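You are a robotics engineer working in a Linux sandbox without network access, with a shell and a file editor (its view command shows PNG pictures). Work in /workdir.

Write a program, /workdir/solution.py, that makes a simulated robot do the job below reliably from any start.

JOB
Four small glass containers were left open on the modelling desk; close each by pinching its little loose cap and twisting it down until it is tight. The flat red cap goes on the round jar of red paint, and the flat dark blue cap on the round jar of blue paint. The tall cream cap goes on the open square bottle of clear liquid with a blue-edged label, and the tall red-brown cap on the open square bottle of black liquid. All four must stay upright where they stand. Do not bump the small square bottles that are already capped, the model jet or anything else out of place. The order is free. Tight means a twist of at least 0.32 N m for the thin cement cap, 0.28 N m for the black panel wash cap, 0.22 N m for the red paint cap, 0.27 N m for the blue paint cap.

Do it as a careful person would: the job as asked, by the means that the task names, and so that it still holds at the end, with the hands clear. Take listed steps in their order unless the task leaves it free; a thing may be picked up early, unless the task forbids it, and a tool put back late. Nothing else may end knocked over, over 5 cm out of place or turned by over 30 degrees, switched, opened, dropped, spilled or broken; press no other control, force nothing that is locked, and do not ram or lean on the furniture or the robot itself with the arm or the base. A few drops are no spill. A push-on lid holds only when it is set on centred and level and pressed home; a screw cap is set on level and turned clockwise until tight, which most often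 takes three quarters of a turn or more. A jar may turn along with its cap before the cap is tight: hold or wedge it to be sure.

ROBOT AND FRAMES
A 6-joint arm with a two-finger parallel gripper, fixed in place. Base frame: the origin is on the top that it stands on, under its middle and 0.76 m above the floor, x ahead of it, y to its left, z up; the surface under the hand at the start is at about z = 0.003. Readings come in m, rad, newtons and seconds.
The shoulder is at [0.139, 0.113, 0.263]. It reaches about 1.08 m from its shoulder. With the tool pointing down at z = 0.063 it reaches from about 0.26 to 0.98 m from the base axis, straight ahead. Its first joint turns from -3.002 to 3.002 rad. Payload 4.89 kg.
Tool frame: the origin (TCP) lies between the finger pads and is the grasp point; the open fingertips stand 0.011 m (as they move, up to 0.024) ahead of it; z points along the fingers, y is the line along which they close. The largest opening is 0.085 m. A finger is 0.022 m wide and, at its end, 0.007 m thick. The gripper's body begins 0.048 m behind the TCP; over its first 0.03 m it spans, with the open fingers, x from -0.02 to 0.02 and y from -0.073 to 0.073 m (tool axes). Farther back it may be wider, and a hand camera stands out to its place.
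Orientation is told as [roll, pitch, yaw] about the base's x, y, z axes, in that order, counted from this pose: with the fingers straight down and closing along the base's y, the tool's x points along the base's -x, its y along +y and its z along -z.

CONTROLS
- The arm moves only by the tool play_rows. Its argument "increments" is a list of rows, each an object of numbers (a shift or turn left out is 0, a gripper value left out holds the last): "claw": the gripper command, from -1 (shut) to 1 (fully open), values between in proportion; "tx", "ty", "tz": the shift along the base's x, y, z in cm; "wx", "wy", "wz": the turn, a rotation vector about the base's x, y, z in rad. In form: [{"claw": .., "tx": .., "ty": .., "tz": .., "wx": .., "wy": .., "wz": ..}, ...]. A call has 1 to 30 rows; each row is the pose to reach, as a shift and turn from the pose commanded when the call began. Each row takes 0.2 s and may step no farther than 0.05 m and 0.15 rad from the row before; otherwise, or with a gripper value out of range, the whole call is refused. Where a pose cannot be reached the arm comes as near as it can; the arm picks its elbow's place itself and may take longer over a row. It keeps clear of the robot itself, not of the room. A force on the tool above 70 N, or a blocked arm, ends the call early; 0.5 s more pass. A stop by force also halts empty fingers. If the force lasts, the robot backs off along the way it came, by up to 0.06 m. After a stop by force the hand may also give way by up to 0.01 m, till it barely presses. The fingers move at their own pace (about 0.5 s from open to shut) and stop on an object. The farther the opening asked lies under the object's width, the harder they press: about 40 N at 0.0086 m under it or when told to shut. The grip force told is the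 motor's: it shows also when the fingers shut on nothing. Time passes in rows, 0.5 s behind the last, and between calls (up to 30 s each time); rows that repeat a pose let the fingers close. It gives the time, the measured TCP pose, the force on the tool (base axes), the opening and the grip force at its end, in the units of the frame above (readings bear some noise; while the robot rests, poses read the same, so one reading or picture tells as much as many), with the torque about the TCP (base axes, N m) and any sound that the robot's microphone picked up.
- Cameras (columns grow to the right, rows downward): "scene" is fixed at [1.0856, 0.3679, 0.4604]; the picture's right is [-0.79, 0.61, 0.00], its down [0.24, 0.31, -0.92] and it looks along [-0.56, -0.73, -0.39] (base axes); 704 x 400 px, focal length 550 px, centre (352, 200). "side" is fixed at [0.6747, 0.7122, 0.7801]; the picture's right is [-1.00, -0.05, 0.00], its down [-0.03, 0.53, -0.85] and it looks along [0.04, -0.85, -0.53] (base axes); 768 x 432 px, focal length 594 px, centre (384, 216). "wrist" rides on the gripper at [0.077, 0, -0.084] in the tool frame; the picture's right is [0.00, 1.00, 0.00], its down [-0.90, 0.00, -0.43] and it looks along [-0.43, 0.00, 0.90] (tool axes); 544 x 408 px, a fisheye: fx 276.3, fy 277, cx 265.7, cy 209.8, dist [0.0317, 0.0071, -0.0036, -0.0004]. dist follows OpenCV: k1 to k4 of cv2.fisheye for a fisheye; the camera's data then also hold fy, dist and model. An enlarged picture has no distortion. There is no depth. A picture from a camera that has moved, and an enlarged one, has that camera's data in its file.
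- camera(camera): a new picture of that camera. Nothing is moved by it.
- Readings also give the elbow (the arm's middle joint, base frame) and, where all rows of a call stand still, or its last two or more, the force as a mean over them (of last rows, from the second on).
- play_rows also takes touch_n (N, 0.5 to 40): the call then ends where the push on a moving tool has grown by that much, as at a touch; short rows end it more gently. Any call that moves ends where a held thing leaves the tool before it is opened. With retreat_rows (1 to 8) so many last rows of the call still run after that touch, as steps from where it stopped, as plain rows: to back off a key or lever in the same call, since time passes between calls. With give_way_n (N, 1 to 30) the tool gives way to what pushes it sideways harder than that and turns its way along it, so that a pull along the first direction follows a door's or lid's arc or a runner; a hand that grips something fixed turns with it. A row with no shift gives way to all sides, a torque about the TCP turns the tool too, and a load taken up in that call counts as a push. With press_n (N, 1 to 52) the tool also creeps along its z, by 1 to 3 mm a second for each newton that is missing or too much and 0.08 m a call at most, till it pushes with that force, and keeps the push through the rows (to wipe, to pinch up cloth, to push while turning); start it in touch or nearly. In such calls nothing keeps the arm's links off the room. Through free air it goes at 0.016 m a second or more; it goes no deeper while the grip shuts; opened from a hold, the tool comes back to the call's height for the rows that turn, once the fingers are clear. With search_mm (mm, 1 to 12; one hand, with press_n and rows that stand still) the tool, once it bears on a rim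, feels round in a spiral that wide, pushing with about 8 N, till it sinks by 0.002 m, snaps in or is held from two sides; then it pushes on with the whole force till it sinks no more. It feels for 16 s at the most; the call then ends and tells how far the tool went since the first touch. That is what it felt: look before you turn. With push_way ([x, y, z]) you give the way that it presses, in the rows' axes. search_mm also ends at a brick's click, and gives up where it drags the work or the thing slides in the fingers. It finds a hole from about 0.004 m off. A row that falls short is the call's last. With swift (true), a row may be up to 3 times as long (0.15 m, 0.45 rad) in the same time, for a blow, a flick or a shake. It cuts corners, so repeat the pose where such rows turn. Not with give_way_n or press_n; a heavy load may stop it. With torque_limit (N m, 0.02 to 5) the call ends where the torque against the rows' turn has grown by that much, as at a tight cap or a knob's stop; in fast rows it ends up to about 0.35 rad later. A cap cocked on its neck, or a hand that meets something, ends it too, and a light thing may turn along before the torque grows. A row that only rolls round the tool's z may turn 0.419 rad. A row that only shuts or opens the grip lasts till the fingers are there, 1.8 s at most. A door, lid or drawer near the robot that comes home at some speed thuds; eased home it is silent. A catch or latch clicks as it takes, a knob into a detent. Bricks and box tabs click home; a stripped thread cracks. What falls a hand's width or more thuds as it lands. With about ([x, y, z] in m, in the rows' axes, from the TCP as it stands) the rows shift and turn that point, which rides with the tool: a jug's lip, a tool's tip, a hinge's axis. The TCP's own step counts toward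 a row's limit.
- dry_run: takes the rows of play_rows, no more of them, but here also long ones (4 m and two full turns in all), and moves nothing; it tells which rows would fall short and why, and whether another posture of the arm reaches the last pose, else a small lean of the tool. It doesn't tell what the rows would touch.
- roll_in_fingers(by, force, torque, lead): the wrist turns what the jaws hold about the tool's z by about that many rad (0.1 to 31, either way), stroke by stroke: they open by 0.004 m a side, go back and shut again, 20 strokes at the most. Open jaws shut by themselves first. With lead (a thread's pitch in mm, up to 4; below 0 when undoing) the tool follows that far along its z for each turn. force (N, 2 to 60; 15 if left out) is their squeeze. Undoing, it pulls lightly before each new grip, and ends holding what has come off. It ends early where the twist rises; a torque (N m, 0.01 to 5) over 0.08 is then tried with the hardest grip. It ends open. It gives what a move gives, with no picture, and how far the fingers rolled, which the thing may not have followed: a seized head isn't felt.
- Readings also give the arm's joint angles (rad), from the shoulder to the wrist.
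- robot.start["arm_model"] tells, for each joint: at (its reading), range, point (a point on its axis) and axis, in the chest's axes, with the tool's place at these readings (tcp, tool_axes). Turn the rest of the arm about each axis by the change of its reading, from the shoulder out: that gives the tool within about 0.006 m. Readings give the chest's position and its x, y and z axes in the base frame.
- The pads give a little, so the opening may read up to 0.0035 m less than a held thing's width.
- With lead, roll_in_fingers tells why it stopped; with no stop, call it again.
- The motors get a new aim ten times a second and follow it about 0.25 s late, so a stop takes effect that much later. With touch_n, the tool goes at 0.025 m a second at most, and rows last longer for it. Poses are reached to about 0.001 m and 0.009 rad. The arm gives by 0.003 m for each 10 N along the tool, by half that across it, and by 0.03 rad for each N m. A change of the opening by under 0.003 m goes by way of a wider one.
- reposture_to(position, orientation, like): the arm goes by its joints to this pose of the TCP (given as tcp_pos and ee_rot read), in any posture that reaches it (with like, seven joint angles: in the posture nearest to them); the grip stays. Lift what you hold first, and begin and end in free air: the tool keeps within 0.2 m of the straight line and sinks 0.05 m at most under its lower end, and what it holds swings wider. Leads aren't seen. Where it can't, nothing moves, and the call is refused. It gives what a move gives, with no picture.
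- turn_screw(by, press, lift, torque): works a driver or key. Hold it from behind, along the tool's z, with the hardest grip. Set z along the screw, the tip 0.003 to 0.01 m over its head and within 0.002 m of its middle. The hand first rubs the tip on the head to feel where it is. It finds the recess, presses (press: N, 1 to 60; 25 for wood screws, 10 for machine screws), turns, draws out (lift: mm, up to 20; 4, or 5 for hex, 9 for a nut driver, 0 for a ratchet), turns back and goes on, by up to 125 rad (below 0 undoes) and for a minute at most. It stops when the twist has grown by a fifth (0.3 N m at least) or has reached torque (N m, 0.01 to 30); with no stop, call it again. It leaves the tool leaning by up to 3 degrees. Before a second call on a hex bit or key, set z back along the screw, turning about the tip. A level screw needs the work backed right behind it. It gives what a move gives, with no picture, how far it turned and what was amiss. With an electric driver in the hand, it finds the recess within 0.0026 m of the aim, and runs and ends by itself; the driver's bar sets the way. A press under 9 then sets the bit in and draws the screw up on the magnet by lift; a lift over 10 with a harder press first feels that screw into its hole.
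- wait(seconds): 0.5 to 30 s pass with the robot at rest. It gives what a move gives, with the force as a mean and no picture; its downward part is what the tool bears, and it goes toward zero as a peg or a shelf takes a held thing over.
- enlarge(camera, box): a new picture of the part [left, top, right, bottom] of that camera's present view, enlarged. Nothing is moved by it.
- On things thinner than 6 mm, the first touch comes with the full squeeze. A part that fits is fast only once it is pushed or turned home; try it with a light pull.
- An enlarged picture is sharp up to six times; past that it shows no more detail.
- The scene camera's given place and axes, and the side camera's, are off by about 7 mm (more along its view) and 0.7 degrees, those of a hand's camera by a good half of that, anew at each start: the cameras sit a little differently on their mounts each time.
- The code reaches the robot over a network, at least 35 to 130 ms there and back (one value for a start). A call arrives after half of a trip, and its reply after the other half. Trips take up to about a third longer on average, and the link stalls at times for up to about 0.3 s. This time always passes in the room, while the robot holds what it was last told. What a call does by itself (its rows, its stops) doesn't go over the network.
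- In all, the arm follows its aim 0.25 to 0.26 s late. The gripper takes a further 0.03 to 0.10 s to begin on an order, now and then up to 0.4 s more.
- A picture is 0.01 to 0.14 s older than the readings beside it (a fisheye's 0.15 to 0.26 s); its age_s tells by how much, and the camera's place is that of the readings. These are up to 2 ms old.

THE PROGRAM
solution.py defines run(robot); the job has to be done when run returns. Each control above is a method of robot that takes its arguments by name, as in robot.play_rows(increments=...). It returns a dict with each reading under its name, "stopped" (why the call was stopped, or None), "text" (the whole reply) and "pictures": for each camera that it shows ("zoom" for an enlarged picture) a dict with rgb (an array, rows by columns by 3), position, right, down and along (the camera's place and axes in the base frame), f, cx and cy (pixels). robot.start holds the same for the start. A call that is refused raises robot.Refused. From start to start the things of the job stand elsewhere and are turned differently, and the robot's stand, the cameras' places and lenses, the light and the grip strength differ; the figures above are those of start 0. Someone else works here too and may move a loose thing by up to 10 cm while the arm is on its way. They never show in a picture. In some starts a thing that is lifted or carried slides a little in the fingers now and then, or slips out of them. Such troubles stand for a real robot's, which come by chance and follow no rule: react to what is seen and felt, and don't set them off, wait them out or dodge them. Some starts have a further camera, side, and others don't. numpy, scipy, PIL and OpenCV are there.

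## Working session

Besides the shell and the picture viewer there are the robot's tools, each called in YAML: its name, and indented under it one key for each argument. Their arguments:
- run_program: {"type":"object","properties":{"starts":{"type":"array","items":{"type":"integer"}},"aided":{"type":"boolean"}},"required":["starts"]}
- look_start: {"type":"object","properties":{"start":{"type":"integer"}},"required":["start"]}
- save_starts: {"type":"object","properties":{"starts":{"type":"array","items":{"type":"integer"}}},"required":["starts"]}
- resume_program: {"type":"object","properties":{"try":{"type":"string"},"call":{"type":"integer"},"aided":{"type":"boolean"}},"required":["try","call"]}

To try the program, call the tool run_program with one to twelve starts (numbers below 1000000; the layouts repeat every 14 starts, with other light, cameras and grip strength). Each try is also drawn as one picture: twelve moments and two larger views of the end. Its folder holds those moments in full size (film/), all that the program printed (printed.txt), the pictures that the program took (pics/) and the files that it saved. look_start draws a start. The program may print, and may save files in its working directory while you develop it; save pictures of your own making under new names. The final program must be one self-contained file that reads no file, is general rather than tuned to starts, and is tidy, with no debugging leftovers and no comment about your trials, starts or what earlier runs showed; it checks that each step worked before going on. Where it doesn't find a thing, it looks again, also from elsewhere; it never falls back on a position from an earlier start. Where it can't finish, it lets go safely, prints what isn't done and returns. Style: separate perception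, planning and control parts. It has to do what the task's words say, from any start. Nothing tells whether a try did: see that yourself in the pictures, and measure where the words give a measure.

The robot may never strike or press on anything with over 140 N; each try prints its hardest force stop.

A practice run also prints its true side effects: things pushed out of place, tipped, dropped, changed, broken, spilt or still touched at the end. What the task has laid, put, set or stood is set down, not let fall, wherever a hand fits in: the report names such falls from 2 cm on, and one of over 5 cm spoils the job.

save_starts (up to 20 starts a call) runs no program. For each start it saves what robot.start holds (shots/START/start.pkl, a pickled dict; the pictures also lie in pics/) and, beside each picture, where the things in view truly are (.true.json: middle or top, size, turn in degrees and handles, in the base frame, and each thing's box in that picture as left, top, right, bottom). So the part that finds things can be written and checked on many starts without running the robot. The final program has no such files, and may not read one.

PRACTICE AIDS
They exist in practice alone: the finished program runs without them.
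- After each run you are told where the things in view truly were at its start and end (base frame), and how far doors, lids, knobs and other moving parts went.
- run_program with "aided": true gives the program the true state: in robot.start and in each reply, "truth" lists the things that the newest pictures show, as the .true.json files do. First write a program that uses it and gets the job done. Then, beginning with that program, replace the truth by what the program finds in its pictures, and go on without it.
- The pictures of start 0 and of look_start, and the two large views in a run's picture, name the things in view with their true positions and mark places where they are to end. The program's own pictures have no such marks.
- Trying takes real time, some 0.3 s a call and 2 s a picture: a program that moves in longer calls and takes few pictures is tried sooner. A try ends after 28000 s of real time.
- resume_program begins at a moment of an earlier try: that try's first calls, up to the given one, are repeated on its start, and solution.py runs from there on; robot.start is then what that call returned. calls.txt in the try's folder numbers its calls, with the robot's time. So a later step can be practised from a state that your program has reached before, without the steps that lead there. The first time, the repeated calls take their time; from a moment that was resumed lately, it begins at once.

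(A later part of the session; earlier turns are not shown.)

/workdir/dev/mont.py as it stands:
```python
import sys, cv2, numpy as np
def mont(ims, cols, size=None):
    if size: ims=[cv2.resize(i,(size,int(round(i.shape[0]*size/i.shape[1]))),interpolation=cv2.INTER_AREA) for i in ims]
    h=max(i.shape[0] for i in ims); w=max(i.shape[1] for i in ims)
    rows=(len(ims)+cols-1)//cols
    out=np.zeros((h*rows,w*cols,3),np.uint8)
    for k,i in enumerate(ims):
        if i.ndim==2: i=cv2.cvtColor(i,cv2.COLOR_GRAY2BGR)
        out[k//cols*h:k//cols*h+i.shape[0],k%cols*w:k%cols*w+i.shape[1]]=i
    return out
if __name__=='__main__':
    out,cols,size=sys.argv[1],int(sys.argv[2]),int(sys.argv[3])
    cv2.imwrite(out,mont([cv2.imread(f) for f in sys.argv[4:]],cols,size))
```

```bash
cd /workdir && cat parts/p6_planning.py parts/p7_arm.py | head -c 29000
```

```text
# ======================================================================================
# Planning: clearance, routes and the poses to look and to work from
# ======================================================================================

WIDE_BERTH = 0.035
WRIST_BALLS = 15
GAZE = unit([-0.18, 0.0, 1.0])
POSTURE_SCALE = np.array([1, 1, 1, 0.26, 0.26, 0.08])


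class Obstacles:
    """What the arm has to keep clear of: the lamp, the wall, and the clutter as points or as all that is under a ceiling."""

    def __init__(self, linkage, lamp, wall, clutter=None, ceiling=0.0):
        self.linkage = linkage
        self.lamp = cKDTree(placed(lamp_surface(), lamp)[0])
        self.wall = wall
        self.clutter = None if clutter is None else cKDTree(clutter[:, :3])
        self.ceiling = ceiling

    def _to_clutter(self, centres):
        if self.clutter is None:
            return centres[..., 2] - self.ceiling
        return np.minimum(self.clutter.query(centres, distance_upper_bound=0.09)[0], centres[..., 2])

    def _room(self, position, axes, last):
        """The room from the lamp, the wall and the arm itself, and from the clutter for the balls from the wrist to the last."""
        centres, radii, own_room = self.linkage.balls(position, axes)
        distances = np.minimum(self.lamp.query(centres, distance_upper_bound=0.13)[0], centres @ self.wall[:3] + self.wall[3])
        low = slice(-len(HAND_BALLS) - WRIST_BALLS, last)
        distances[..., low] = np.minimum(distances[..., low], self._to_clutter(centres[..., low, :]))
        return np.minimum((np.minimum(distances, 0.13) - radii).min(-1), own_room)

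    def of_arm(self, position, axes):
        """The room that the arm has, leaving aside how near the hand is to the clutter."""
        return self._room(position, axes, -len(HAND_BALLS))

    def of_posture(self, postures):
        return self._room(*self.linkage.pose(postures), None)


def along_route(corners, count):
    """So many postures on each leg between the corners, and the length of each step."""
    legs = np.diff(corners, axis=-2)
    postures = corners[..., :-1, None, :] + np.linspace(0, 1, count + 1)[1:, None] * legs[..., None, :]
    lengths = np.linalg.norm(legs * POSTURE_SCALE, axis=-1) / count
    return postures.reshape(corners.shape[:-2] + (-1, 6)), np.repeat(lengths, count, axis=-1)


def plan_route(obstacles, start, goal):
    """Corners of a short route that gives everything a wide berth, or None if there is no free one."""
    ends = obstacles.of_posture(np.array([start, goal]))

    def tightest(corners):
        return obstacles.of_posture(along_route(corners, 60)[0]).min()

    def costs(routes):
        postures, lengths = along_route(routes, 14)
        lack = np.maximum(WIDE_BERTH - obstacles.of_posture(postures), 0) / WIDE_BERTH
        return (lengths * (1 + 40 * lack ** 2 + 200 * lack ** 6)).sum(-1)

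    route = np.array([start, goal])
    if tightest(route) >= min(WIDE_BERTH, ends.min()) - 0.002:
        return route
    chance = np.random.default_rng(0)
    spread = np.array([0.12, 0.12, 0.06, 0.15, 0.15, 0.6]) * [[0], [0.6], [1], [0.6], [0]]
    routes = start + np.array([0, 0.1, 0.5, 0.9, 1])[None, :, None] * (goal - start)
    for effort in range(3):
        for scale in np.geomspace(1.0, 0.08, 10 + 6 * effort):
            parents = routes[chance.integers(len(routes), size=70 * (effort + 1))]
            changed = chance.random(parents.shape) < max(scale, 0.4)
            routes = np.concatenate([routes, parents + scale * spread * changed * chance.normal(size=parents.shape)])
            routes[:, 1:-1, 5] = routes[:, 1:-1, 5].clip(-obstacles.linkage.roll_limit, obstacles.linkage.roll_limit)
            routes = routes[np.argsort(costs(routes))[:6]]
        if tightest(routes[0]) >= min(WIDE_BERTH / 2, ends.min()) - 0.003:
            break
    return routes[0] if tightest(routes[0]) >= min(0.004, ends.min() - 0.004) else None


def plan_view(obstacles, lens, target, distance, yaw, pitch, berth):
    """The free posture that shows the target to the hand's camera most nearly as asked, or None."""
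    leans = np.arange(-0.48, 0.5, 0.12)
    changes = np.array(list(itertools.product(np.radians(np.arange(-180, 180, 15)), leans, leans, (0, 0.03, 0.06, 0.1))))
    changes = changes[np.argsort(abs(changes) @ [1, 3, 3.1, 15], kind="stable")]
    for batch in np.array_split(changes, 40):
        axes = tool_axes(yaw + batch[:, 0], pitch + batch[:, 1], batch[:, 2])
        ahead = lens + (distance + batch[:, 3:]) * GAZE
        postures = obstacles.linkage.posture(target - (axes @ ahead[..., None])[..., 0], axes)
        free = (abs(postures[:, 5]) < obstacles.linkage.roll_limit) & (obstacles.of_posture(postures) >= berth)
        if free.any():
            return postures[free][0]
    return None


YAW_STEP = np.radians(5)
YAWS = np.arange(72) * YAW_STEP
PITCHES = np.radians(np.arange(-28, 29, 4))
BANKS = np.radians(np.arange(-12, 13, 2))
SWEEPS = np.radians([25, 40, 60, 90, 130])
AMPLE_ROOM, LEAST_ROOM = 0.012, 0.0015
FINGER_GAP, PRESS_SWEEP = 0.008, np.radians(20)


@dataclass(frozen=True)
class Grip:
    """The hand's lean and opening, the point of the tool that is to lie on the work, and how awkward that is."""
    pitch: float
    bank: float
    opening: float
    hold: np.ndarray
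    cost: float


@dataclass(frozen=True)
class Stance:
    """A grip, the yaw it starts from, how far it may turn clockwise from there, and how cramped all that is."""
    grip: Grip
    yaw: float
    sweep: float
    cost: float

    def pose(self, place, turned=0.0):
        axes = tool_axes(self.yaw - turned, self.grip.pitch, self.grip.bank)
        return place - axes @ self.grip.hold, axes


def pinches(cap):
    """The grips with the pads on the cap's side and their corners above its foot; they hold the middle of that foot."""
    for pitch, depth, aside in itertools.product(PITCHES, (0.015, 0.009), (0.0, 0.003)):
        up = tool_axes(0.0, pitch)[2]
        tips = max(cap.height - depth, 0.003 + 0.011 * abs(up[0]))
        contact = cap.height - tips - aside * abs(up[0])
        if contact > 0.006:
            hold = tip_ahead(2 * cap.radius) * UP - tips * up + [aside * np.sign(pitch), 0, 0]
            yield Grip(pitch, 0.0, 2 * cap.radius + FINGER_GAP, hold, 0.6 * abs(pitch) + 0.001 / contact + 20 * aside)


def fingertip_grips():
    """The shut hand, upright or banked round the edge where its tips meet; these hold the middle of that edge."""
    return [Grip(0.0, bank, 0.0, tip_ahead(0.0) * UP, 1.5 * abs(bank)) for bank in BANKS]


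def within_reach(points, place, ground):
    """Those of the points above the ground that a hand could come near while it works at this place."""
    away = np.linalg.norm(points[:, :2] - place[:2], axis=1)
    lowest = np.maximum(place[2] - 0.012 + 0.3 * np.maximum(away - 0.045, 0), ground + 0.007)
    points = points[(away < 0.17) & (points[:, 2] > lowest)]
    points = points[np.argsort(points[:, 3], kind="stable")]
    return points[np.unique(np.floor(points[:, :3] / 0.002), axis=0, return_index=True)[1]]


def cheapest(stances):
    return min(filter(None, stances), key=lambda stance: stance.cost, default=None)


def best_stance(obstacles, points, place, grip, sweeps=(0.0,), rises=(0.0,)):
    """The roomiest stance for a grip that may turn by one of the sweeps and rise by each of the rises, or None."""
    axes = tool_axes(YAWS, grip.pitch, grip.bank)
    positions, boxes = place - axes @ grip.hold, hand_boxes(grip.opening)
    rooms = np.minimum(obstacles.of_arm(positions, axes) - 0.004, AMPLE_ROOM)
    rooms[abs(obstacles.linkage.posture(positions, axes)[:, 5]) > obstacles.linkage.roll_limit] = 0
    for k, rise in itertools.product(np.flatnonzero(rooms > LEAST_ROOM), rises):
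        rooms[k] = min(rooms[k], hand_clearance(points, positions[k] + rise * UP, axes[k], boxes))
    stances = []
    for sweep in sweeps:
        swept = np.min([np.roll(rooms, k) for k in range(round(sweep / YAW_STEP) + 1)], axis=0)
        k = np.argmax(swept + 0.05 * ndimage.gaussian_filter1d(swept, 3, mode="wrap"))
        if swept[k] > LEAST_ROOM:
            stances.append(Stance(grip, YAWS[k], sweep, grip.cost + 0.004 / swept[k] + (0.25 / sweep if sweep else 0)))
    return cheapest(stances)


def turning_stances(obstacles, points, job, foot, grips):
    """For each grip, the best stance to screw a cap onto the container whose foot is here, or None."""
    near = within_reach(points, job.seat(foot), foot[2])
    return [best_stance(obstacles, near, job.seat(foot), grip, SWEEPS, (0.0, 0.016)) for grip in grips]


def plan_pick(obstacles, points, cap_foot, turnings):
    """The stance to pick a cap up in such that its grip also suits one of the turning stances, or None."""
    near = within_reach(points, cap_foot, cap_foot[2])
    picks = [(best_stance(obstacles, near, cap_foot, turning.grip), turning) for turning in turnings if turning]
    return cheapest(replace(pick, cost=pick.cost + turning.cost - pick.grip.cost) for pick, turning in picks if pick)


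def plan_press(obstacles, points, top):
    """The stance in which the fingertips bear on the top of a cap and turn it, or None."""
    near = within_reach(points, top, -np.inf)
    return cheapest(best_stance(obstacles, near, top, grip, (PRESS_SWEEP,)) for grip in fingertip_grips())


# ======================================================================================
# Control: the arm, the fingers and the hand's camera
# ======================================================================================

JOINT_GIVE = np.array([0.27, 0.27, 0.27, 0.53, 0.53, 0.53]) * 1e-3
TOOL_GIVE = np.array([0.16e-3, 0.16e-3, 0.32e-3])
TOOL_TILT = 0.028
THREAD_LEAD = 0.0042 / (2 * np.pi)


class Setback(Exception):
    """A step did not work out."""


class Arm:
    """Drives the robot in absolute poses and keeps its latest readings."""

    def __init__(self, robot):
        self.robot = robot
        self.linkage = Linkage(robot.start)
        self.opening = FULL_OPENING
        self._read(robot.start)

    def call(self, control, **arguments):
        try:
            return getattr(self.robot, control)(**arguments)
        except self.robot.Refused as refusal:
            raise Setback(f"{control} was refused ({refusal})") from refusal

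    def _read(self, reply):
        self.position = np.array(reply["tcp_pos"], float)
        self.axes = Rotation.from_euler("xyz", reply["ee_rot"]).as_matrix() @ FINGERS_DOWN
        self.force = np.array(reply["force"], float)
        self.width = reply["width"]
        return reply.get("stopped")

    def _play(self, steps, rest=1, **options):
        """Plays rows of (shift, turn), the last one repeated, and tells why they stopped, if they did."""
        claw = float(np.clip(2 * self.opening / FULL_OPENING - 1, -1, 1))
        rows = [dict(zip(("tx", "ty", "tz", "wx", "wy", "wz"), map(float, np.r_[100 * step[:3], step[3:]])), claw=claw)
                for step in list(steps) + [steps[-1]] * rest]
        return self._read(self.call("play_rows", increments=rows, **options))

    def _ramp(self, step, count, **options):
        return self._play(np.linspace(0, 1, count + 1)[1:, None] * step, **options)

    def _error(self, position, axes):
        return np.r_[position - self.position, turn_between(self.axes, axes)]

    def _follow(self, positions, axes, pace, **options):
        """Goes through closely spaced poses, by no more than pace in a row, and tells why it stopped, if it did."""
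        while len(positions):
            steps = np.c_[positions - self.position, Rotation.from_matrix(axes @ self.axes.T).as_rotvec()]
            rows = [np.zeros(6)]
            for done, step in enumerate(steps, 1):
                following = steps[done] - rows[-1] if done < len(steps) else np.full(6, np.inf)
                if np.linalg.norm(following[:3]) > pace or np.linalg.norm(following[3:]) > 0.14:
                    rows.append(step)
                    if len(rows) > 26 or np.linalg.norm(step[3:]) > 2.6:
                        break
            stopped = self._play(rows[1:], **options)
            if stopped:
                return stopped
            positions, axes = positions[done:], axes[done:]
        return None

    def _line(self, position, axes):
        steps = np.linspace(0, 1, 151)[1:, None] * self._error(position, axes)
        return self.position + steps[:, :3], turn(steps[:, 3:]) @ self.axes

    def follow(self, positions, axes, pace=0.04):
        """Goes through poses that ought to be free."""
        stopped = self._follow(positions, axes, pace)
        if stopped:
            raise Setback(f"a move was cut short ({stopped})")

    def move(self, position, axes, pace=0.02):
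        self.follow(*self._line(position, axes), pace)

    def lift_off(self, height):
        """Rises from whatever the fingertips bear on; parting from it may end a call early."""
        goal = self.position + height * UP, self.axes
        if self._follow(*self._line(*goal), 0.003):
            self.move(*goal)

    def feel_toward(self, position, axes, pace):
        """Goes straight toward a pose, and tells whether it touched something on the way."""
        return bool(self._follow(*self._line(position, axes), pace, touch_n=4))

    def posture(self):
        return self.linkage.posture(self.position, self.axes)

    def yaw(self):
        return np.arctan2(-self.axes[1, 0], -self.axes[0, 0])

    def travel(self, route):
        self.follow(*self.linkage.pose(along_route(route, 300)[0]))

    def settle(self, position, axes):
        """Takes out what is left of the error in the pose."""
        for _ in range(4):
            error = self._error(position, axes)
            if np.linalg.norm(error[:2]) < 0.0004 and abs(error[2]) < 0.0008 and np.linalg.norm(error[3:]) < 0.007:
                break
            self.move(self.position + 0.8 * error[:3], turn(0.8 * error[3:]) @ self.axes)

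    def set_opening(self, opening):
        self.opening = opening
        self._play([np.zeros(6)])

    def _flex(self, position, axes, pivot):
        """How far the tool shifts and turns for each newton that pushes it up at the pivot."""
        load = np.r_[UP, np.cross(pivot - position, UP)]
        jacobian = self.linkage.jacobian(position, axes)
        return jacobian @ (JOINT_GIVE * (load @ jacobian)) + np.r_[axes @ (TOOL_GIVE * axes[2]), TOOL_TILT * load[3:]]

    def press(self, force, pivot):
        """Bears straight down on the pivot, leaning against the arm's flex so that nothing is dragged."""
        for _ in range(6):
            missing = force - self.force[2]
            if abs(missing) < 2 and np.linalg.norm(self.force[:2]) < 2.5:
                return
            step = -self._flex(self.position, self.axes, pivot) * missing * (0.9 if missing > 8 else 0.6)
            step[:2] += 0.18e-3 * self.force[:2]
            stopped = self._ramp(step, int(abs(missing) / 7) + 1, rest=3)
            if stopped:
                raise Setback(f"a press was cut short ({stopped})")
        if self.force[2] < 0.4 * force:
            raise Setback("what the hand bears on gives way")

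    def relieve(self, pivot):
        """Takes the load off the pivot."""
        for _ in range(3):
            if self.force[2] < 3:
                break
            self._ramp(self._flex(self.position, self.axes, pivot) * self.force[2], int(self.force[2] / 12) + 1, rest=2)

    def feel_for_hole(self):
        """Feels round on a rim till what the hand holds sinks in."""
        self._play([np.zeros(6)], rest=4, press_n=10, search_mm=4, push_way=[0.0, 0.0, -1.0])

    def twist(self, pivot, angle, pace, torque):
        """Screws clockwise round the upright through the pivot, keeping its load; tells whether the torque stopped it."""
        load, steps = self.force[2], []
        bent = load * self._flex(self.position, self.axes, pivot)
        for turned in np.linspace(0, angle, int(np.ceil(abs(angle) / pace)) + 1)[1:]:
            spin = turn(-turned * UP)
            position = pivot + spin @ (self.position - pivot) - THREAD_LEAD * turned * UP
            bend = load * self._flex(position, spin @ self.axes, pivot)
            steps.append(np.r_[position - self.position - bend[:3] + bent[:3], turn_between(turn(-bent[3:]), turn(-bend[3:]) @ spin)])
        stopped = self._play(steps, rest=2, torque_limit=torque)
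        if stopped and "torque" not in stopped:
            raise Setback(f"a twist was cut short ({stopped})")
        return bool(stopped)


class Eye:
    """Takes pictures with the hand's camera, corrected for the way it is mounted."""

    def __init__(self, arm):
        self.arm = arm
        self.correction = np.zeros(6)
        self.in_tool = View(arm.robot.start["pictures"]["wrist"])
        self.in_tool.position = arm.axes.T @ (self.in_tool.position - arm.position)
        self.in_tool.axes = arm.axes.T @ self.in_tool.axes

    def view_of(self, picture):
        arm = self.arm
        return View(picture, (arm.position, arm.axes, np.clip(arm.width, 0, FULL_OPENING))).remount(self.correction)

    def wide(self):
        return self.view_of(self.arm.call("camera", camera="wrist")["pictures"]["wrist"])

    def close(self, target, half):
        """An enlarged view of what lies within half of the target."""
        local = self.arm.axes.T @ (target - self.arm.position)
        reach = self.in_tool.focal * half / np.linalg.norm(local - self.in_tool.position)
        box = np.clip(self.in_tool.project(local) + [-reach, reach], 0, self.in_tool.size).ravel()
        return self.view_of(self.arm.call("enlarge", camera="wrist", box=[int(side) for side in box])["pictures"]["zoom"])

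    def all_round(self, pictures=None):
        """Views from every camera; in those of the fixed ones the arm is left out."""
        arm = self.arm
        pictures = pictures or {name: arm.call("camera", camera=name)["pictures"][name] for name in arm.robot.start["pictures"]}
        centres, radii, _ = arm.linkage.balls(arm.position, arm.axes)
        fingers = arm.position + [(0, side * (arm.width / 2 + 0.012), z) for side in (-1, 1) for z in (0, -0.03, -0.06)] @ arm.axes.T
        return [self.view_of(picture) if name == "wrist" else View(picture).hide(np.vstack([centres, fingers]), np.r_[radii, [0.022] * 6])
                for name, picture in pictures.items()]
```

```bash
cd /workdir && sed -n 1,290p parts/p8_task.py
```

```text
# ======================================================================================
# The task: looking round, and closing one container after the other
# ======================================================================================

TALLEST_CLUTTER = 0.19
DESK_RASTER = (-0.06, 0.07, 0.20, 0.33), np.arange(-0.15, 0.31, 0.075)
WIDE_RASTER = (0.38, 0.26, 0.14, 0.02, -0.10), np.arange(-0.25, 0.36, 0.12)
HOVER = 0.07
SEATING_PRESS, PINCH_PRESS, FINGERTIP_PRESS = 10.0, 23.0, 63.0
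FIRST_TWIST, SLOW_TWIST, BRISK_TWIST = np.radians(40), 0.06, 0.13
SEAT_TORQUE, SEAT_TOLERANCE = 0.08, 0.003
DESK_FRICTION = 0.29
ATTEMPTS = 6


class Scout:
    """Moves the hand's camera about, and keeps what is known of the desk."""

    def __init__(self, arm):
        self.arm, self.eye = arm, Eye(arm)
        self.places = {}
        self.mat = self.lamp = self.wall = self.obstacles = None
        self.views = self.cloud = self.white = None
        self.first_views = self.eye.all_round(arm.robot.start["pictures"])

    def points(self, *left_out):
        """The clutter and the things of the job, but for these."""
        return np.vstack([self.cloud] + [hull_of(kind, foot) for kind, foot in self.places.items() if kind not in left_out])

    def has_found(self, job):
        return {job.cap, job.container} <= self.places.keys()

    def _gap(self, job):
        return (self.places[job.cap] - job.seat(self.places[job.container]))[2] if self.has_found(job) else -np.inf

    def is_covered(self, job):
        """Whether the cap is up on its container, be it only on the rim."""
        return self._gap(job) > -0.005

    def is_capped(self, job):
        """Whether the cap is over its container's neck."""
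        return -0.005 < self._gap(job) < job.overlap - 0.002

    def note(self, kind, foot):
        """Keeps where a thing stands, or with None that it stands nowhere; a capped container goes with its cap."""
        self.places.pop(kind, None)
        if foot is not None:
            self.places[kind] = foot
        for job in JOBS:
            if kind is job.cap and self.is_covered(job):
                under = at_height(foot, self.places[job.container][2])
                if self.is_capped(job) or np.linalg.norm(under - self.places[job.container]) > 0.008:
                    self.places[job.container] = under
        self._map()

    def _vacate(self, kind, foot):
        """Takes a thing of the job out of the clutter."""
        self.cloud = self.cloud[~belongs_to(self.cloud, kind, foot)]

    def _map(self):
        points = self.points()
        self.obstacles = Obstacles(self.arm.linkage, self.lamp, self.wall, points[points[:, 2] > self.mat[2] + 0.008])

    def _map_roughly(self, ceiling):
        self.wall = wall_behind(self.lamp)[0]
        self.obstacles = Obstacles(self.arm.linkage, self.lamp, self.wall, ceiling=ceiling)

    def reach(self, posture):
        """Goes to a posture, if it is one and there is a free way; tells whether it did."""
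        route = None if posture is None else plan_route(self.obstacles, self.arm.posture(), posture)
        if route is not None:
            self.arm.travel(route)
        return route is not None

    def face(self, target, distance, yaw, pitch, berth):
        return self.reach(plan_view(self.obstacles, self.eye.in_tool.position, target, distance, yaw, pitch, berth))

    def find_room(self):
        """Finds the mat and the lamp, and returns the hand's views of the lamp."""
        arm, views = self.arm, self.first_views
        for _ in range(4):
            mat = find_mat(views, 0.0)
            self.lamp = mat and find_lamp(views, *mat)
            if self.lamp is not None:
                break
            arm.feel_toward(arm.position + 0.04 * UP, arm.axes, 0.005)
            views += self.eye.all_round()
        else:
            raise Setback("the mat and the lamp can't be made out")
        self.mat, lamp_views = mat[0], []
        arm.set_opening(0.02)
        for swing in (-0.3, 0.5):
            toward = unit(at_height(self.lamp, 0.0) - self.mat)
            self._map_roughly(min(TALLEST_CLUTTER, arm.position[2] - 0.05))
            if self.face(self.mat + 0.32 * toward + 0.24 * UP, 0.42, np.arctan2(toward[1], toward[0]) + swing, -0.9, 0.05):
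                lamp_views.append(self.eye.wide())
                better = find_lamp(views + lamp_views, *mat)
                self.lamp = self.lamp if better is None else better
        return lamp_views

    def _raster(self, across, along):
        """Views from above, at spots that count from the mat's middle toward the wall and along it, away from the lamp."""
        yaw, views = self.lamp[2], []
        away = heading(yaw) * np.sign(heading(yaw) @ (self.mat - at_height(self.lamp, 0.0)))
        for row, depth in enumerate(across):
            for step in along[::1 - 2 * (row % 2)]:
                target = self.mat + step * away - depth * heading(yaw + np.pi / 2)
                if self.face(target, 0.37, yaw + np.pi * (row % 2 - 0.5), (0.27, 0.09)[len(views) % 2], 0.03):
                    views.append(self.eye.wide())
        if len(views) < 8:
            raise Setback("the desk can't be looked over")
        return views

    def survey(self):
        """Looks the desk over: gauges the camera's mount, and maps the lamp, the wall and the clutter."""
        lamp_views = self.find_room()
        self._map_roughly(TALLEST_CLUTTER)
        self.views = self._raster(*DESK_RASTER)
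        self.eye.correction = find_mount(self.views)[0]
        for view in self.views + lamp_views:
            view.remount(self.eye.correction)
        if lamp_views:
            self.lamp = refine_lamp(lamp_views, self.lamp)
        self._map_clutter()

    def survey_again(self):
        self.views = self._raster(*DESK_RASTER)
        self._map_clutter()

    def _map_clutter(self):
        self.cloud = tidied(edge_cloud(self.views, 220, 0.22, 0.002, 2))
        for kind, foot in self.places.items():
            self._vacate(kind, foot)
        self.wall = find_wall(self.cloud, wall_behind(self.lamp)[0])
        self.mat = at_height(self.mat, np.median(self.cloud[abs(self.cloud[:, 2]) < 0.015, 2]))
        self.white = white_of(self.views)
        self._map()

    def _round(self, target, distance, take):
        """What take gives with the camera on three sides of the target."""
        yaws = np.arctan2(target[1], target[0]) - 0.25 + np.array([-2.1, 0.0, 2.1]) * (1 if self.arm.posture()[5] > 0 else -1)
        return [take() for yaw in yaws if self.face(target, distance, yaw, 0.0, 0.02)]

    def _was_empty(self, kind, foot):
        """Whether the survey saw nothing here, so that it is not a like thing among the clutter."""
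        return (belongs_to(self.cloud, kind, foot) & (self.cloud[:, 2] > foot[2] + kind.height / 2)).sum() < 20

    def _spots(self, kind):
        """Spots worth a close look: where the thing was, what wide views round there show, and what the whole desk shows."""
        middle = self.mat - 0.1 * self.wall[:3]
        spots = [self.places[kind]] if kind in self.places else likely_spots(self.views, self.white, kind, middle, 0.42)
        yield from spots
        if spots:
            last, below = spots[0], at_height(spots[0], self.mat[2])
            views = self._round(below, 0.3, self.eye.wide)
            if last[2] > below[2] + 0.02:
                yield from filter(lambda spot: self._was_empty(kind, spot), likely_spots(views, self.white, kind, last, 0.15))
            yield from likely_spots(views, self.white, kind, below, 0.18)
        self.views = self._raster(*WIDE_RASTER)
        yield from likely_spots(self.views, self.white, kind, middle, 0.5)

    def locate(self, kind):
        """Finds a thing, makes sure of it from close by, and returns where its foot is."""
        missed = []
        for spot in self._spots(kind):
            target = spot + kind.rings[0][0] * UP
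            views = self._round(target, 0.2, lambda: self.eye.close(target, 0.07))
            foot = identify(views, self.white, kind, spot) if len(views) > 1 else None
            if foot is not None:
                for vacated in [foot] + [old for old in missed[:1] if np.linalg.norm(old - foot) < 0.12]:
                    self._vacate(kind, vacated)
                self.note(kind, foot)
                return foot
            missed.append(spot)
        self.note(kind, None)
        raise Setback(f"the {kind.name} can't be found")

    def glance(self, kind, within):
        """Where one close look from here shows a thing, if that is so near to its known place, or None."""
        foot = self.places[kind]
        seen, match = fit_on_level([self.eye.close(foot + kind.rings[0][0] * UP, 0.045)], kind, foot)
        return seen if match > 0.22 and np.linalg.norm(seen - foot) < within else None

    def confirm(self, kind, within):
        """Where a thing is, by a glance or else by a search."""
        seen = self.glance(kind, within)
        return self.locate(kind) if seen is None else seen

    def insist_on(self, kind):
        """Finds a thing anew, which is a setback if it is no longer where it was."""
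        before = self.places[kind]
        if np.linalg.norm(self.locate(kind) - before) > 0.002:
            raise Setback(f"the {kind.name} has been moved")

    def check_round(self, job):
        """Looks whether the things of the other jobs that stood near this one's container have been moved."""
        here = self.places[job.container]
        for other in JOBS:
            for kind in (other.cap,) if self.is_covered(other) else (other.cap, other.container):
                foot = self.places.get(kind)
                if other is not job and foot is not None and np.linalg.norm(foot - here) < 0.19:
                    with suppress(Setback):
                        if self.face(foot + kind.rings[0][0] * UP, 0.22, self.arm.yaw(), 0.0, 0.02):
                            self.confirm(kind, 0.004)


class Hand:
    """Brings the hand down on things from above, and back up again."""

    def __init__(self, scout):
        self.arm, self.scout = scout.arm, scout
        self.low = False

    def _go_to(self, position, axes):
        if np.linalg.norm(self.arm.position - position) > 0.002 and not self.scout.reach(self.arm.linkage.posture(position, axes)):
            raise Setback("there is no free way")
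        self.arm.settle(position, axes)

    def hover(self, stance, place, kind=None):
        """Goes to stand off from a place, and makes sure that the thing there has not been moved."""
        if stance is None:
            raise Setback("there is no room for the hand")
        position, axes = stance.pose(place)
        position = position - HOVER * axes[:, 2]
        self._go_to(position, axes)
        if kind and self.scout.glance(kind, 0.002) is None:
            self.scout.insist_on(kind)
            self._go_to(position, axes)

    def descend(self, stance, place):
        self.low = True
        if self.arm.feel_toward(*stance.pose(place), 0.005):
            raise Setback("the hand met something on its way down")
        self.arm.settle(*stance.pose(place))

    def touch_down(self, stance, place):
        """Sinks till the held point rests on something, no lower than the place, and returns where it is then."""
        if not self.arm.feel_toward(*stance.pose(place), 0.0015):
            raise Setback("there was nothing to bear on")
        return self.held_point(stance.grip)

    def held_point(self, grip):
        return self.arm.position + self.arm.axes @ grip.hold

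    def slide_over(self, grip, place):
        """Brings what is pinched back over its place, if it has been dragged aside."""
        aside = at_height(place - self.held_point(grip), 0.0)
        if np.linalg.norm(aside) > 0.0015:
            self.arm.move(self.arm.position + aside, self.arm.axes)

    def turned(self, stance):
        """How far the hand has turned clockwise from the start of its stance."""
        return -turn_between(stance.pose(self.arm.position)[1], self.arm.axes)[2]

    def pinching(self, cap):
        return abs(self.arm.width - 2 * cap.radius) < 0.003

    def pinch(self, cap, foot, grip):
        """Shuts the fingers on the cap whose foot is here, and returns the grip as it has turned out."""
        arm = self.arm
        arm.set_opening(0.0)
        if not self.pinching(cap):
            self.open_round(cap)
            raise Setback(f"the fingers did not close on the {cap.name}")
        return replace(grip, hold=arm.axes.T @ (foot - arm.position) * [1, 0, 1])

    def open_round(self, cap):
        self.arm.set_opening(2 * cap.radius + FINGER_GAP)

    def rise(self, straight_up=0.002):
        """Leaves the work: first straight up, and then back the way that the fingers point."""
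        if self.low:
            self.arm.relieve(self.arm.position)
            self.arm.lift_off(straight_up)
            self.arm.move(self.arm.position - HOVER * self.arm.axes[:, 2], self.arm.axes)
            self.low = False


class Capper:
    """Does one job: picks the cap up, sets it on its container, screws it down and tightens it."""

    def __init__(self, hand, job):
        self.hand, self.arm, self.scout = hand, hand.arm, hand.scout
        self.job, self.cap, self.container, self.places = job, job.cap, job.container, hand.scout.places
        self.carried = None
        self.home = None

    def _turnings(self, grips):
```

```bash
cd /workdir && sed -n 291,560p parts/p8_task.py
```

```text
        scout = self.scout
        return turning_stances(scout.obstacles, scout.points(self.cap, self.container), self.job, self.places[self.container], grips)

    def pick_stance(self):
        if not self.scout.has_found(self.job):
            return None
        return plan_pick(self.scout.obstacles, self.scout.points(self.cap), self.places[self.cap], self._turnings(pinches(self.cap)))

    def _pick(self):
        hand, foot, stance = self.hand, self.places[self.cap], self.pick_stance()
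        hand.open_round(self.cap)
        hand.hover(stance, foot, self.cap)
        hand.descend(stance, foot)
        self.carried = hand.pinch(self.cap, foot, stance.grip)
        self.home = foot
        self.scout.note(self.cap, None)
        hand.rise()

    def _engages(self, stance):
        """Gives the pinched cap a first twist; one that stalls is turned back, since it may not be over the neck."""
        hand, arm, grip = self.hand, self.arm, stance.grip
        arm.press(PINCH_PRESS, hand.held_point(grip))
        stalled = arm.twist(hand.held_point(grip), min(stance.sweep, FIRST_TWIST), SLOW_TWIST, 0.75 * SEAT_TORQUE)
        if stalled:
            arm.press(SEATING_PRESS, hand.held_point(grip))
            arm.twist(hand.held_point(grip), -max(hand.turned(stance), 0.02), SLOW_TWIST, 2 * SEAT_TORQUE)
        arm.relieve(hand.held_point(grip))
        return not stalled

    def _start_thread(self, stance):
        """Lowers the carried cap on the neck and starts it there; it is then never lifted off, lest the container come along."""
        hand, arm, foot = self.hand, self.arm, self.places[self.container]
        rim = foot[2] + self.container.height
        touched = hand.touch_down(stance, self.job.seat(foot) - 0.004 * UP)
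        self.carried = None
        self.scout.note(self.cap, at_height(touched, rim))
        arm.press(SEATING_PRESS, touched)
        if hand.held_point(stance.grip)[2] > max(touched[2] - 0.0028, rim - 0.0022):
            arm.feel_for_hole()
        if not self._engages(stance):
            arm.feel_for_hole()
            self._engages(stance)
        hand.open_round(self.cap)
        hand.rise()
        self.scout.locate(self.cap)
        if not self.scout.is_capped(self.job):
            raise Setback(f"the {self.cap.name} does not sit on the neck")

    def _set_on(self):
        """Brings the carried cap over the neck, looking to the last whether the container is still there, and starts it."""
        hand = self.hand
        stance, = self._turnings([self.carried])
        rim = self.places[self.container] + self.container.height * UP
        hand.hover(stance, rim, self.container)
        if not hand.pinching(self.cap):
            raise Setback(f"the {self.cap.name} has slipped out")
        hand.descend(stance, rim + 0.018 * UP)
        if self.scout.glance(self.container, 0.004) is None:
            hand.rise()
            self.scout.insist_on(self.container)
            hand.hover(stance, rim)
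        hand.descend(stance, rim + 0.008 * UP)
        self._start_thread(stance)

    def _straddle(self):
        """Brings the open fingers down round the cap on its container, and returns the stance to turn it in."""
        hand, foot = self.hand, self.places[self.cap]
        self.scout.check_round(self.job)
        stance = cheapest(self._turnings(pinches(self.cap)))
        hand.open_round(self.cap)
        hand.hover(stance, foot, self.cap)
        hand.descend(stance, foot)
        return stance

    def _set_right(self):
        """Eases a cap that lies on the rim over to the middle, and starts it anew."""
        hand, stance, foot = self.hand, self._straddle(), self.places[self.cap]
        self.carried = hand.pinch(self.cap, foot, stance.grip)
        stance = replace(stance, grip=self.carried)
        self.arm.lift_off(0.003)
        self.arm.settle(*stance.pose(at_height(self.places[self.container], foot[2] + 0.003)))
        self._start_thread(stance)

    def _stroke(self, stance, sweep, pace, place):
        """Pinches the cap, twists it and lets go of it over its place; tells whether the twist stalled."""
        hand, arm, foot = self.hand, self.arm, self.places[self.cap]
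        grip = hand.pinch(self.cap, foot, stance.grip)
        arm.press(PINCH_PRESS, hand.held_point(grip))
        stalled = arm.twist(hand.held_point(grip), sweep, pace, SEAT_TORQUE)
        arm.relieve(hand.held_point(grip))
        hand.slide_over(grip, place)
        self.scout.note(self.cap, at_height(hand.held_point(grip), max(foot[2] - THREAD_LEAD * hand.turned(stance), place[2])))
        hand.open_round(self.cap)
        return stalled

    def _screw_down(self):
        """Twists the cap on the neck, stroke by stroke, till it stalls twice running."""
        hand, arm, stance = self.hand, self.arm, self._straddle()
        seat = self.job.seat(self.places[self.container])
        stalls, turn_left = 0, (self.places[self.cap][2] - seat[2] + SEAT_TOLERANCE) / THREAD_LEAD
        while True:
            sweep, pace = (SWEEPS[0], SLOW_TWIST) if stalls else (stance.sweep, BRISK_TWIST)
            stalls = stalls + 1 if self._stroke(stance, sweep, pace, seat) else 0
            turned, foot = hand.turned(stance), self.places[self.cap]
            turn_left -= max(turned, 0.1)
            if stalls > 1 or turn_left < 0:
                break
            arm.follow(*stance.pose(foot, np.linspace(turned, 0, 150)))
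            arm.settle(*stance.pose(foot))
        hand.rise()
        self.scout.locate(self.cap)

    def _bear_and_twist(self, stance, torque):
        """Pins the container to the desk through its cap and twists; tells whether the torque was felt."""
        hand, arm = self.hand, self.arm
        top = self.job.seat(self.places[self.container]) + self.cap.height * UP
        hand.hover(stance, top)
        hand.descend(stance, top + (self.job.overlap + 0.002) * UP)
        pivot = hand.touch_down(stance, top - 0.005 * UP)
        if pivot[2] > top[2] + SEAT_TOLERANCE:
            raise Setback(f"the {self.cap.name} is not screwed down")
        felt = False
        with suppress(Setback):
            arm.press(FINGERTIP_PRESS, pivot)
            felt = arm.twist(pivot, stance.sweep, BRISK_TWIST, torque)
        arm.relieve(pivot)
        hand.rise(0.005)
        self.scout.note(self.cap, self.scout.confirm(self.cap, 0.008))
        return felt

    def _tighten(self):
        """Twists till the torque is felt: once with a wide margin, or twice where the container's footing leaves little."""
        scout, job, foot = self.scout, self.job, self.places[self.cap]
        stance = plan_press(scout.obstacles, scout.points(self.cap, self.container), foot + self.cap.height * UP)
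        self.arm.set_opening(0.0)
        proofs = 0
        for margin in [min(0.08, DESK_FRICTION * FINGERTIP_PRESS * self.container.radius - job.torque)] + [0.015] * 6:
            if self._bear_and_twist(stance, job.torque + margin):
                proofs += 2 if margin > 0.05 else 1
            if np.linalg.norm(self.places[self.cap] - foot) > 0.015:
                raise Setback(f"the {self.container.name} is not where it stood")
            if proofs > 1:
                return
        raise Setback(f"the {self.container.name} turns along with its cap")

    def _get_clear(self):
        """Leaves the work after a setback; a cap that is still carried stays in the hand."""
        hand = self.hand
        if self.carried and not hand.pinching(self.cap):
            self.carried = None
            self.scout.note(self.cap, at_height(self.arm.position, self.scout.mat[2]))
        if hand.low and not self.carried and hand.pinching(self.cap):
            self.arm.relieve(self.arm.position)
            hand.open_round(self.cap)
        hand.rise(0.012 if self.carried else 0.002)

    def _lay_down(self, position, axes):
        """Sinks toward a pose till the carried cap rests on something, and lets go of it there."""
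        hand, arm = self.hand, self.arm
        hand.low = True
        arm.feel_toward(position, axes, 0.003)
        hand.open_round(self.cap)
        self.scout.note(self.cap, hand.held_point(self.carried))
        self.carried = None
        hand.rise()

    def _put_back(self):
        """Sets a cap that is still carried down where it was taken from the desk."""
        if self.carried:
            near = within_reach(self.scout.points(), self.home, self.home[2])
            stance = best_stance(self.scout.obstacles, near, self.home, self.carried)
            self.hand.hover(stance, self.home)
            self._lay_down(*stance.pose(self.home - 0.008 * UP))

    def _let_go(self):
        """Frees the hand: a cap that can't be put back is set down where it is."""
        for _ in range(3):
            with suppress(Setback):
                self._get_clear()
                self._put_back()
                return
        if self.carried:
            self._lay_down(at_height(self.arm.position, self.scout.mat[2]), self.arm.axes)

    def look(self):
        """Finds the cap, unless it is in the hand, and the container, unless the cap hides it."""
        if not self.carried:
            self.scout.locate(self.cap)
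        if not self.scout.is_covered(self.job):
            self.scout.locate(self.container)

    def close(self):
        """Does the job, starting again after setbacks; returns None, or what stood in the way."""
        for attempt in range(ATTEMPTS):
            try:
                self._get_clear()
                if attempt % 3 == 2:
                    self._put_back()
                if attempt or not self.scout.has_found(self.job):
                    self.look()
                if self.carried or not self.scout.is_covered(self.job):
                    if not self.carried:
                        self._pick()
                    self._set_on()
                elif not self.scout.is_capped(self.job):
                    self._set_right()
                self._screw_down()
                self._tighten()
                return None
            except Setback as setback:
                trouble = str(setback)
                print(f"{self.container.name}: {trouble}")
        self._let_go()
        return trouble


def persist(step):
    """Takes a step, and after a setback twice more."""
    for _ in range(2):
        try:
            return step()
        except Setback as setback:
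            print(f"Trying again: {setback}")
    return step()


def close_all(troubles):
    """Does the jobs that are still open, the most cramped first, and notes what stood in the way of each."""
    cappers = [capper for capper, trouble in troubles.items() if trouble]
    for capper in cappers:
        with suppress(Setback):
            capper.look()
    stances = {capper: capper.pick_stance() for capper in cappers}
    for capper in sorted(cappers, key=lambda capper: -stances[capper].cost if stances[capper] else 0):
        troubles[capper] = capper.close()


def run(robot):
    scout = Scout(Arm(robot))
    hand = Hand(scout)
    troubles = {Capper(hand, job): "not reached" for job in JOBS}
    try:
        persist(scout.survey)
        close_all(troubles)
        if any(troubles.values()):
            persist(scout.survey_again)
            close_all(troubles)
        scout.face(scout.mat, 0.37, scout.lamp[2], 0.0, 0.03)
    except Setback as setback:
        print(f"Giving up: {setback}")
    for capper, trouble in troubles.items():
        print(f"{capper.container.name}: " + (f"not done ({trouble})" if trouble else "closed and tight"))
```

```bash
cd /workdir && cat dev/t30.py dev/load.py dev/trace.py | head -c 12000
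```

```text
import sys; sys.path.insert(0,'/workdir/dev')
from load import *
np.set_printoptions(precision=3,suppress=True,linewidth=200)
n=int(sys.argv[1]); s=start_of(n)
class R:
    start=s
    class Refused(Exception): pass
arm=Arm(R); sc=Scout(arm)
print(arm.position, s['ee_rot'], s['joint angles'])
views=sc.eye.all_round(s['pictures']); mat=find_mat(views,0.0); lamp=find_lamp(views,*mat); print(mat,lamp,true_lamp(n))
sc.mat,sc.lamp=mat[0],lamp
toward=unit(at_height(lamp,0.0)-sc.mat); sc._map_roughly(min(TALLEST_CLUTTER,arm.position[2]-0.05))
goal=plan_view(sc.obstacles,sc.eye.in_tool.position,sc.mat+0.32*toward+0.24*UP,0.42,np.arctan2(toward[1],toward[0])-0.3,-0.9,0.05)
route=plan_route(sc.obstacles,arm.posture(),goal); print(route)
P=along_route(route,300)[0]; p,a=arm.linkage.pose(P)
print('room',sc.obstacles.of_posture(P)[::30])
d=np.linalg.norm(Rotation.from_matrix(a[1:]@np.swapaxes(a[:-1],1,2)).as_rotvec(),axis=1); print(d.max(),d.argmax(), np.linalg.norm(np.diff(p,axis=0),axis=1).max())
import glob,pickle,sys,json,os
sys.path.insert(0,'/workdir/dev')
for _f in sorted(glob.glob('/workdir/parts/p*.py')): exec(compile(open(_f).read(),_f,'exec'))
from mont import mont
def start_of(i): return pickle.load(open(f'/workdir/shots/{i}/start.pkl','rb'))
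def truth(i):
    T={}
    for f in glob.glob(f'/workdir/shots/{i}/pics/*.true.json'):
        for t in json.load(open(f))['things']: T[t['name']]=t
    return T
def desk(i,P):
    P=np.array(P,float)
    if i%14==4: return P+[0.05,0,0]
    if i%14==13: return (P-[0.6,-0.43,0])@turn(UP*np.pi/4).T+[0.7283,0.1202,0]
    return P
def axes_of(e): return Rotation.from_euler('xyz',e).as_matrix()@FINGERS_DOWN
def true_lamp(i): return np.r_[desk(i,[0.395,-0.19,0])[:2],np.pi/4*(i%14==13)]
def true_wall(i,y=-0.586):
    n=heading(np.pi/2+np.pi/4*(i%14==13)); return np.r_[n,-n@desk(i,[0.5,y,0])]
_cache={}
def data(i):
    log,T=pickle.load(open(f'/workdir/data/{i}.pkl','rb'))
    V={}
    for e in log[1:]: V.setdefault(e[0],[]).append(View(e[1],(*e[2],e[3])))
    f=f'/workdir/data/mount{i}.npy'
    if os.path.exists(f):
        for vs in V.values():
            for v in vs: v.remount(np.load(f))
    return log[0][1],V,T
def grid_of(ims,cols,f,w=None):
    ims=[np.dstack([i]*3) if i.ndim==2 else i for i in ims]
    if w: ims=[cv2.resize(i,(w,int(w*ims[0].shape[0]/ims[0].shape[1])),interpolation=cv2.INTER_AREA) for i in ims]
    while len(ims)%cols: ims.append(ims[0]*0)
    cv2.imwrite(f,np.vstack([np.hstack(ims[i:i+cols]) for i in range(0,len(ims),cols)])[...,::-1])
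def topmap(P,mid,half,cell,zmax=0.2,dot=1):
    n=int(2*half/cell); im=np.zeros((n,n,3),np.uint8)
    P=P[np.argsort(P[:,2])]; ij=((P[:,:2]-mid[:2]+half)/cell).astype(int); ok=((ij>=0)&(ij<n)).all(1)
    col=cv2.applyColorMap((np.clip((P[:,2]+0.005)/zmax,0,1)*255).astype(np.uint8)[:,None],cv2.COLORMAP_TURBO)[:,0,::-1]
    for a in range(dot):
        for b in range(dot): im[(ij[ok,1]+a).clip(0,n-1),(ij[ok,0]+b).clip(0,n-1)]=col[ok]
    return np.ascontiguousarray(im[::-1])
def start_views(s,cams):
    L=Linkage(s); p=np.array(s['tcp_pos']); R=axes_of(s['ee_rot']); c,r,_=L.balls(p,R)
    fingers=p+np.array([(0,y,z) for y in(-.055,.055) for z in (0,-.03,-.06)])@R.T
    c=np.vstack([c,fingers]); r=np.r_[r,[.022]*6]
    return [View(s['pictures'][k],(p,R,0.085)) if k=='wrist' else View(s['pictures'][k]).hide(c,r) for k in cams]


# ---- dev tracing ----
import time as _time, inspect as _inspect, pickle as _pickle
np.set_printoptions(precision=1, suppress=True, linewidth=200)
_T = {}
_state = {'t': 0, 'n': 0}
class _Spy:
    def __init__(s, r): s.r = r; s.start = r.start; s.Refused = r.Refused
    def __getattr__(s, n):
        def call(**k):
            rep = getattr(s.r, n)(**k); _state['n'] += 1; _state['t'] = rep.get('time', _state['t']); _state['rep'] = rep
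            for t in rep.get('truth', []) or []:
                o = _T.get(t['name'])
                if o and np.linalg.norm(np.subtract(o['centre'], t['centre'])) > 0.006 and t['name'] in [j.container.name for j in JOBS]: _log('TRUE MOVE', t['name'], o['centre'], t['centre'])
                if o and 'lamp' in t['name'] and np.linalg.norm(np.subtract(o['centre'], t['centre'])) > 0.0005: _log('LAMP MOVE', t['name'], o['centre'], t['centre'], rep.get('tcp_pos'))
                _T[t['name']] = t
            for l in rep['text'].split('\n'):
                if 'hardest press' in l and l != _state.get('hard'): _state['hard'] = l; _log('HARD', l[:120], rep.get('tcp_pos'))
                if 'sound' in l or 'heard' in l or 'micro' in l: _log('SOUND', l)
            return rep
        return call
def _log(*a):
    with open('trace.txt', 'a') as f: print('[%d %.0f]' % (_state['n'], _state['t']), *a, file=f)
def _err(kind, foot):
    t = _T.get(kind.name)
    return None if t is None or foot is None else (foot - at_height(t['centre'], t['foot_top_z'][0])) * 1000
def _wrap(cls, name, after):
    f = getattr(cls, name) if cls else globals()[name]
    def g(*a, **k):
        r = f(*a, **k)
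        try: after(r, *a)
        except Exception as e: _log('HOOK ERROR', name, repr(e))
        return r
    if cls: setattr(cls, name, g)
    else: globals()[name] = g
_st = lambda s: s and 'yaw %.0f pitch %.0f bank %.0f sweep %.0f hold %s cost %.2f' % (*np.degrees([s.yaw, s.grip.pitch, s.grip.bank, s.sweep]), s.grip.hold * 1000, s.cost)
def _caller():
    return [f.function for f in _inspect.stack(0)[2:7] if f.function not in ('g', '<lambda>', '_ramp', '_play', '_after_play')][:2]
def _after_play(r, s, *a):
    w = _caller()
    if r or w[0] in ('press', 'twist', 'feel_for_hole', 'set_opening'):
        _log('   ', w[0], 'p', s.position * 1000, 'roll %.0f' % np.degrees(s.posture()[5]), 'F', s.force, 'w', s.width, (r or '')[:50])
    if w[0] == 'feel_for_hole': _log(_state['rep']['text'][:300])
_wrap(Arm, '_play', _after_play)
_plan_route = plan_route
def plan_route(ob, a, b):
    r = _plan_route(ob, a, b)
    try:
        if r is None: _log('NO ROUTE', a * 1000, b * 1000)
        else:
            P = along_route(r, 100)[0]; room = ob.of_posture(P); k = room.argmin()
            c, rad, _ = ob.linkage.balls(*ob.linkage.pose(P)); d = ob.lamp.query(c)[0] - rad; i, j = np.unravel_index(d.argmin(), d.shape)
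            if room[k] < 0.015 or _state.get('all'): _log('route', len(r), 'room %.1f at %d/%d' % (room[k] * 1000, k, len(P)), 'lamp %.1f ball %d at %d' % (d.min() * 1000, j, i), (r * 1000).round().astype(int).tolist())
    except Exception as e: _log('HOOK ERROR route', repr(e))
    return r
_wrap(Scout, 'find_room', lambda r, s: _log('lamp', s.lamp * 1000, 'mat', s.mat * 1000, len(r)))
def _after_survey(r, s):
    _log('survey', len(s.views), 'lamp', s.lamp * 1000, 'wall', s.wall * 1000, 'mount', s.eye.correction * 1000, 'level', s.mat[2], len(s.cloud)); np.save('cloud.npy', s.cloud.astype(np.float32))
_wrap(Scout, 'survey', _after_survey)
_wrap(None, 'fit_in_space', lambda r, v, k, near: _log('fit', k.name, len(v), r[0] * 1000, 'match %.2f' % r[1], 'err', _err(k, r[0])))
_wrap(None, 'fit_on_level', lambda r, v, k, near: len(v) == 1 and _log('glance', k.name, (r[0] - near) * 1000, 'match %.2f' % r[1], 'err', _err(k, near)))
_wrap(Hand, 'descend', lambda r, s, st, place: _log('down', _st(st)))
_wrap(Scout, 'note', lambda r, s, k, foot: [_log('  gap %.1f' % (s._gap(j) * 1000), foot * 1000) for j in JOBS if j.cap is k and s.is_covered(j)])
_wrap(None, 'identify', lambda r, *a: r is None and _log('  rejected'))
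_wrap(Hand, 'touch_down', lambda r, s, st, place: _log('  touch', r * 1000, 'above aim %.1f' % ((r - place)[2] * 1000)))
_wrap(Capper, '_engages', lambda r, s, st: _log('  engages', r))
_wrap(Hand, 'slide_over', lambda r, s, g, place: _log('  slid', (s.held_point(g) - place) * 1000))
def _true(s, tag):
    c, k = _T.get(s.cap.name), _T.get(s.container.name)
    tn = lambda t: [v for n, v in t.items() if 'turn' in n or 'yaw' in n][:1]
    if c and k: _log('TRUE', tag, s.cap.name, 'cap z', np.array(c['foot_top_z']) * 1000, tn(c), 'container', np.array(k['centre']) * 1000, tn(k))
for _n in ('_pick', '_set_on', '_screw_down', '_bear_and_twist'):
    _wrap(Capper, _n, lambda r, s, *a, n=_n: (_state.__setitem__('capper', s), _true(s, n + ' %s %s' % (r, a[1:]))))
def _held(r, s, *a):
    c = _state.get('capper')
    if c and c.carried and c.cap.name in _T:
        s.arm.call('camera', camera='wrist'); t = _T[c.cap.name]
        foot = s.arm.position + s.arm.axes @ c.carried.hold
        _log('held hover', c.cap.name, 'true-est in tool axes', s.arm.axes.T @ (np.array(t['centre']) - foot - c.cap.height / 2 * UP) * 1000, 'zspan %.1f' % (np.diff(t['foot_top_z'])[0] * 1000))
_wrap(Hand, 'hover', _held)
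_print = print
def print(*a, **k):
    _print(*a, **k)
    if 'file' not in k: _log('PRINT', *a)
_run = run
def run(robot):
    t = _time.process_time()
    try: _run(_Spy(robot))
    finally: _log('cpu %.0f' % (_time.process_time() - t), 'rss', __import__('resource').getrusage(0).ru_maxrss // 1024)
```

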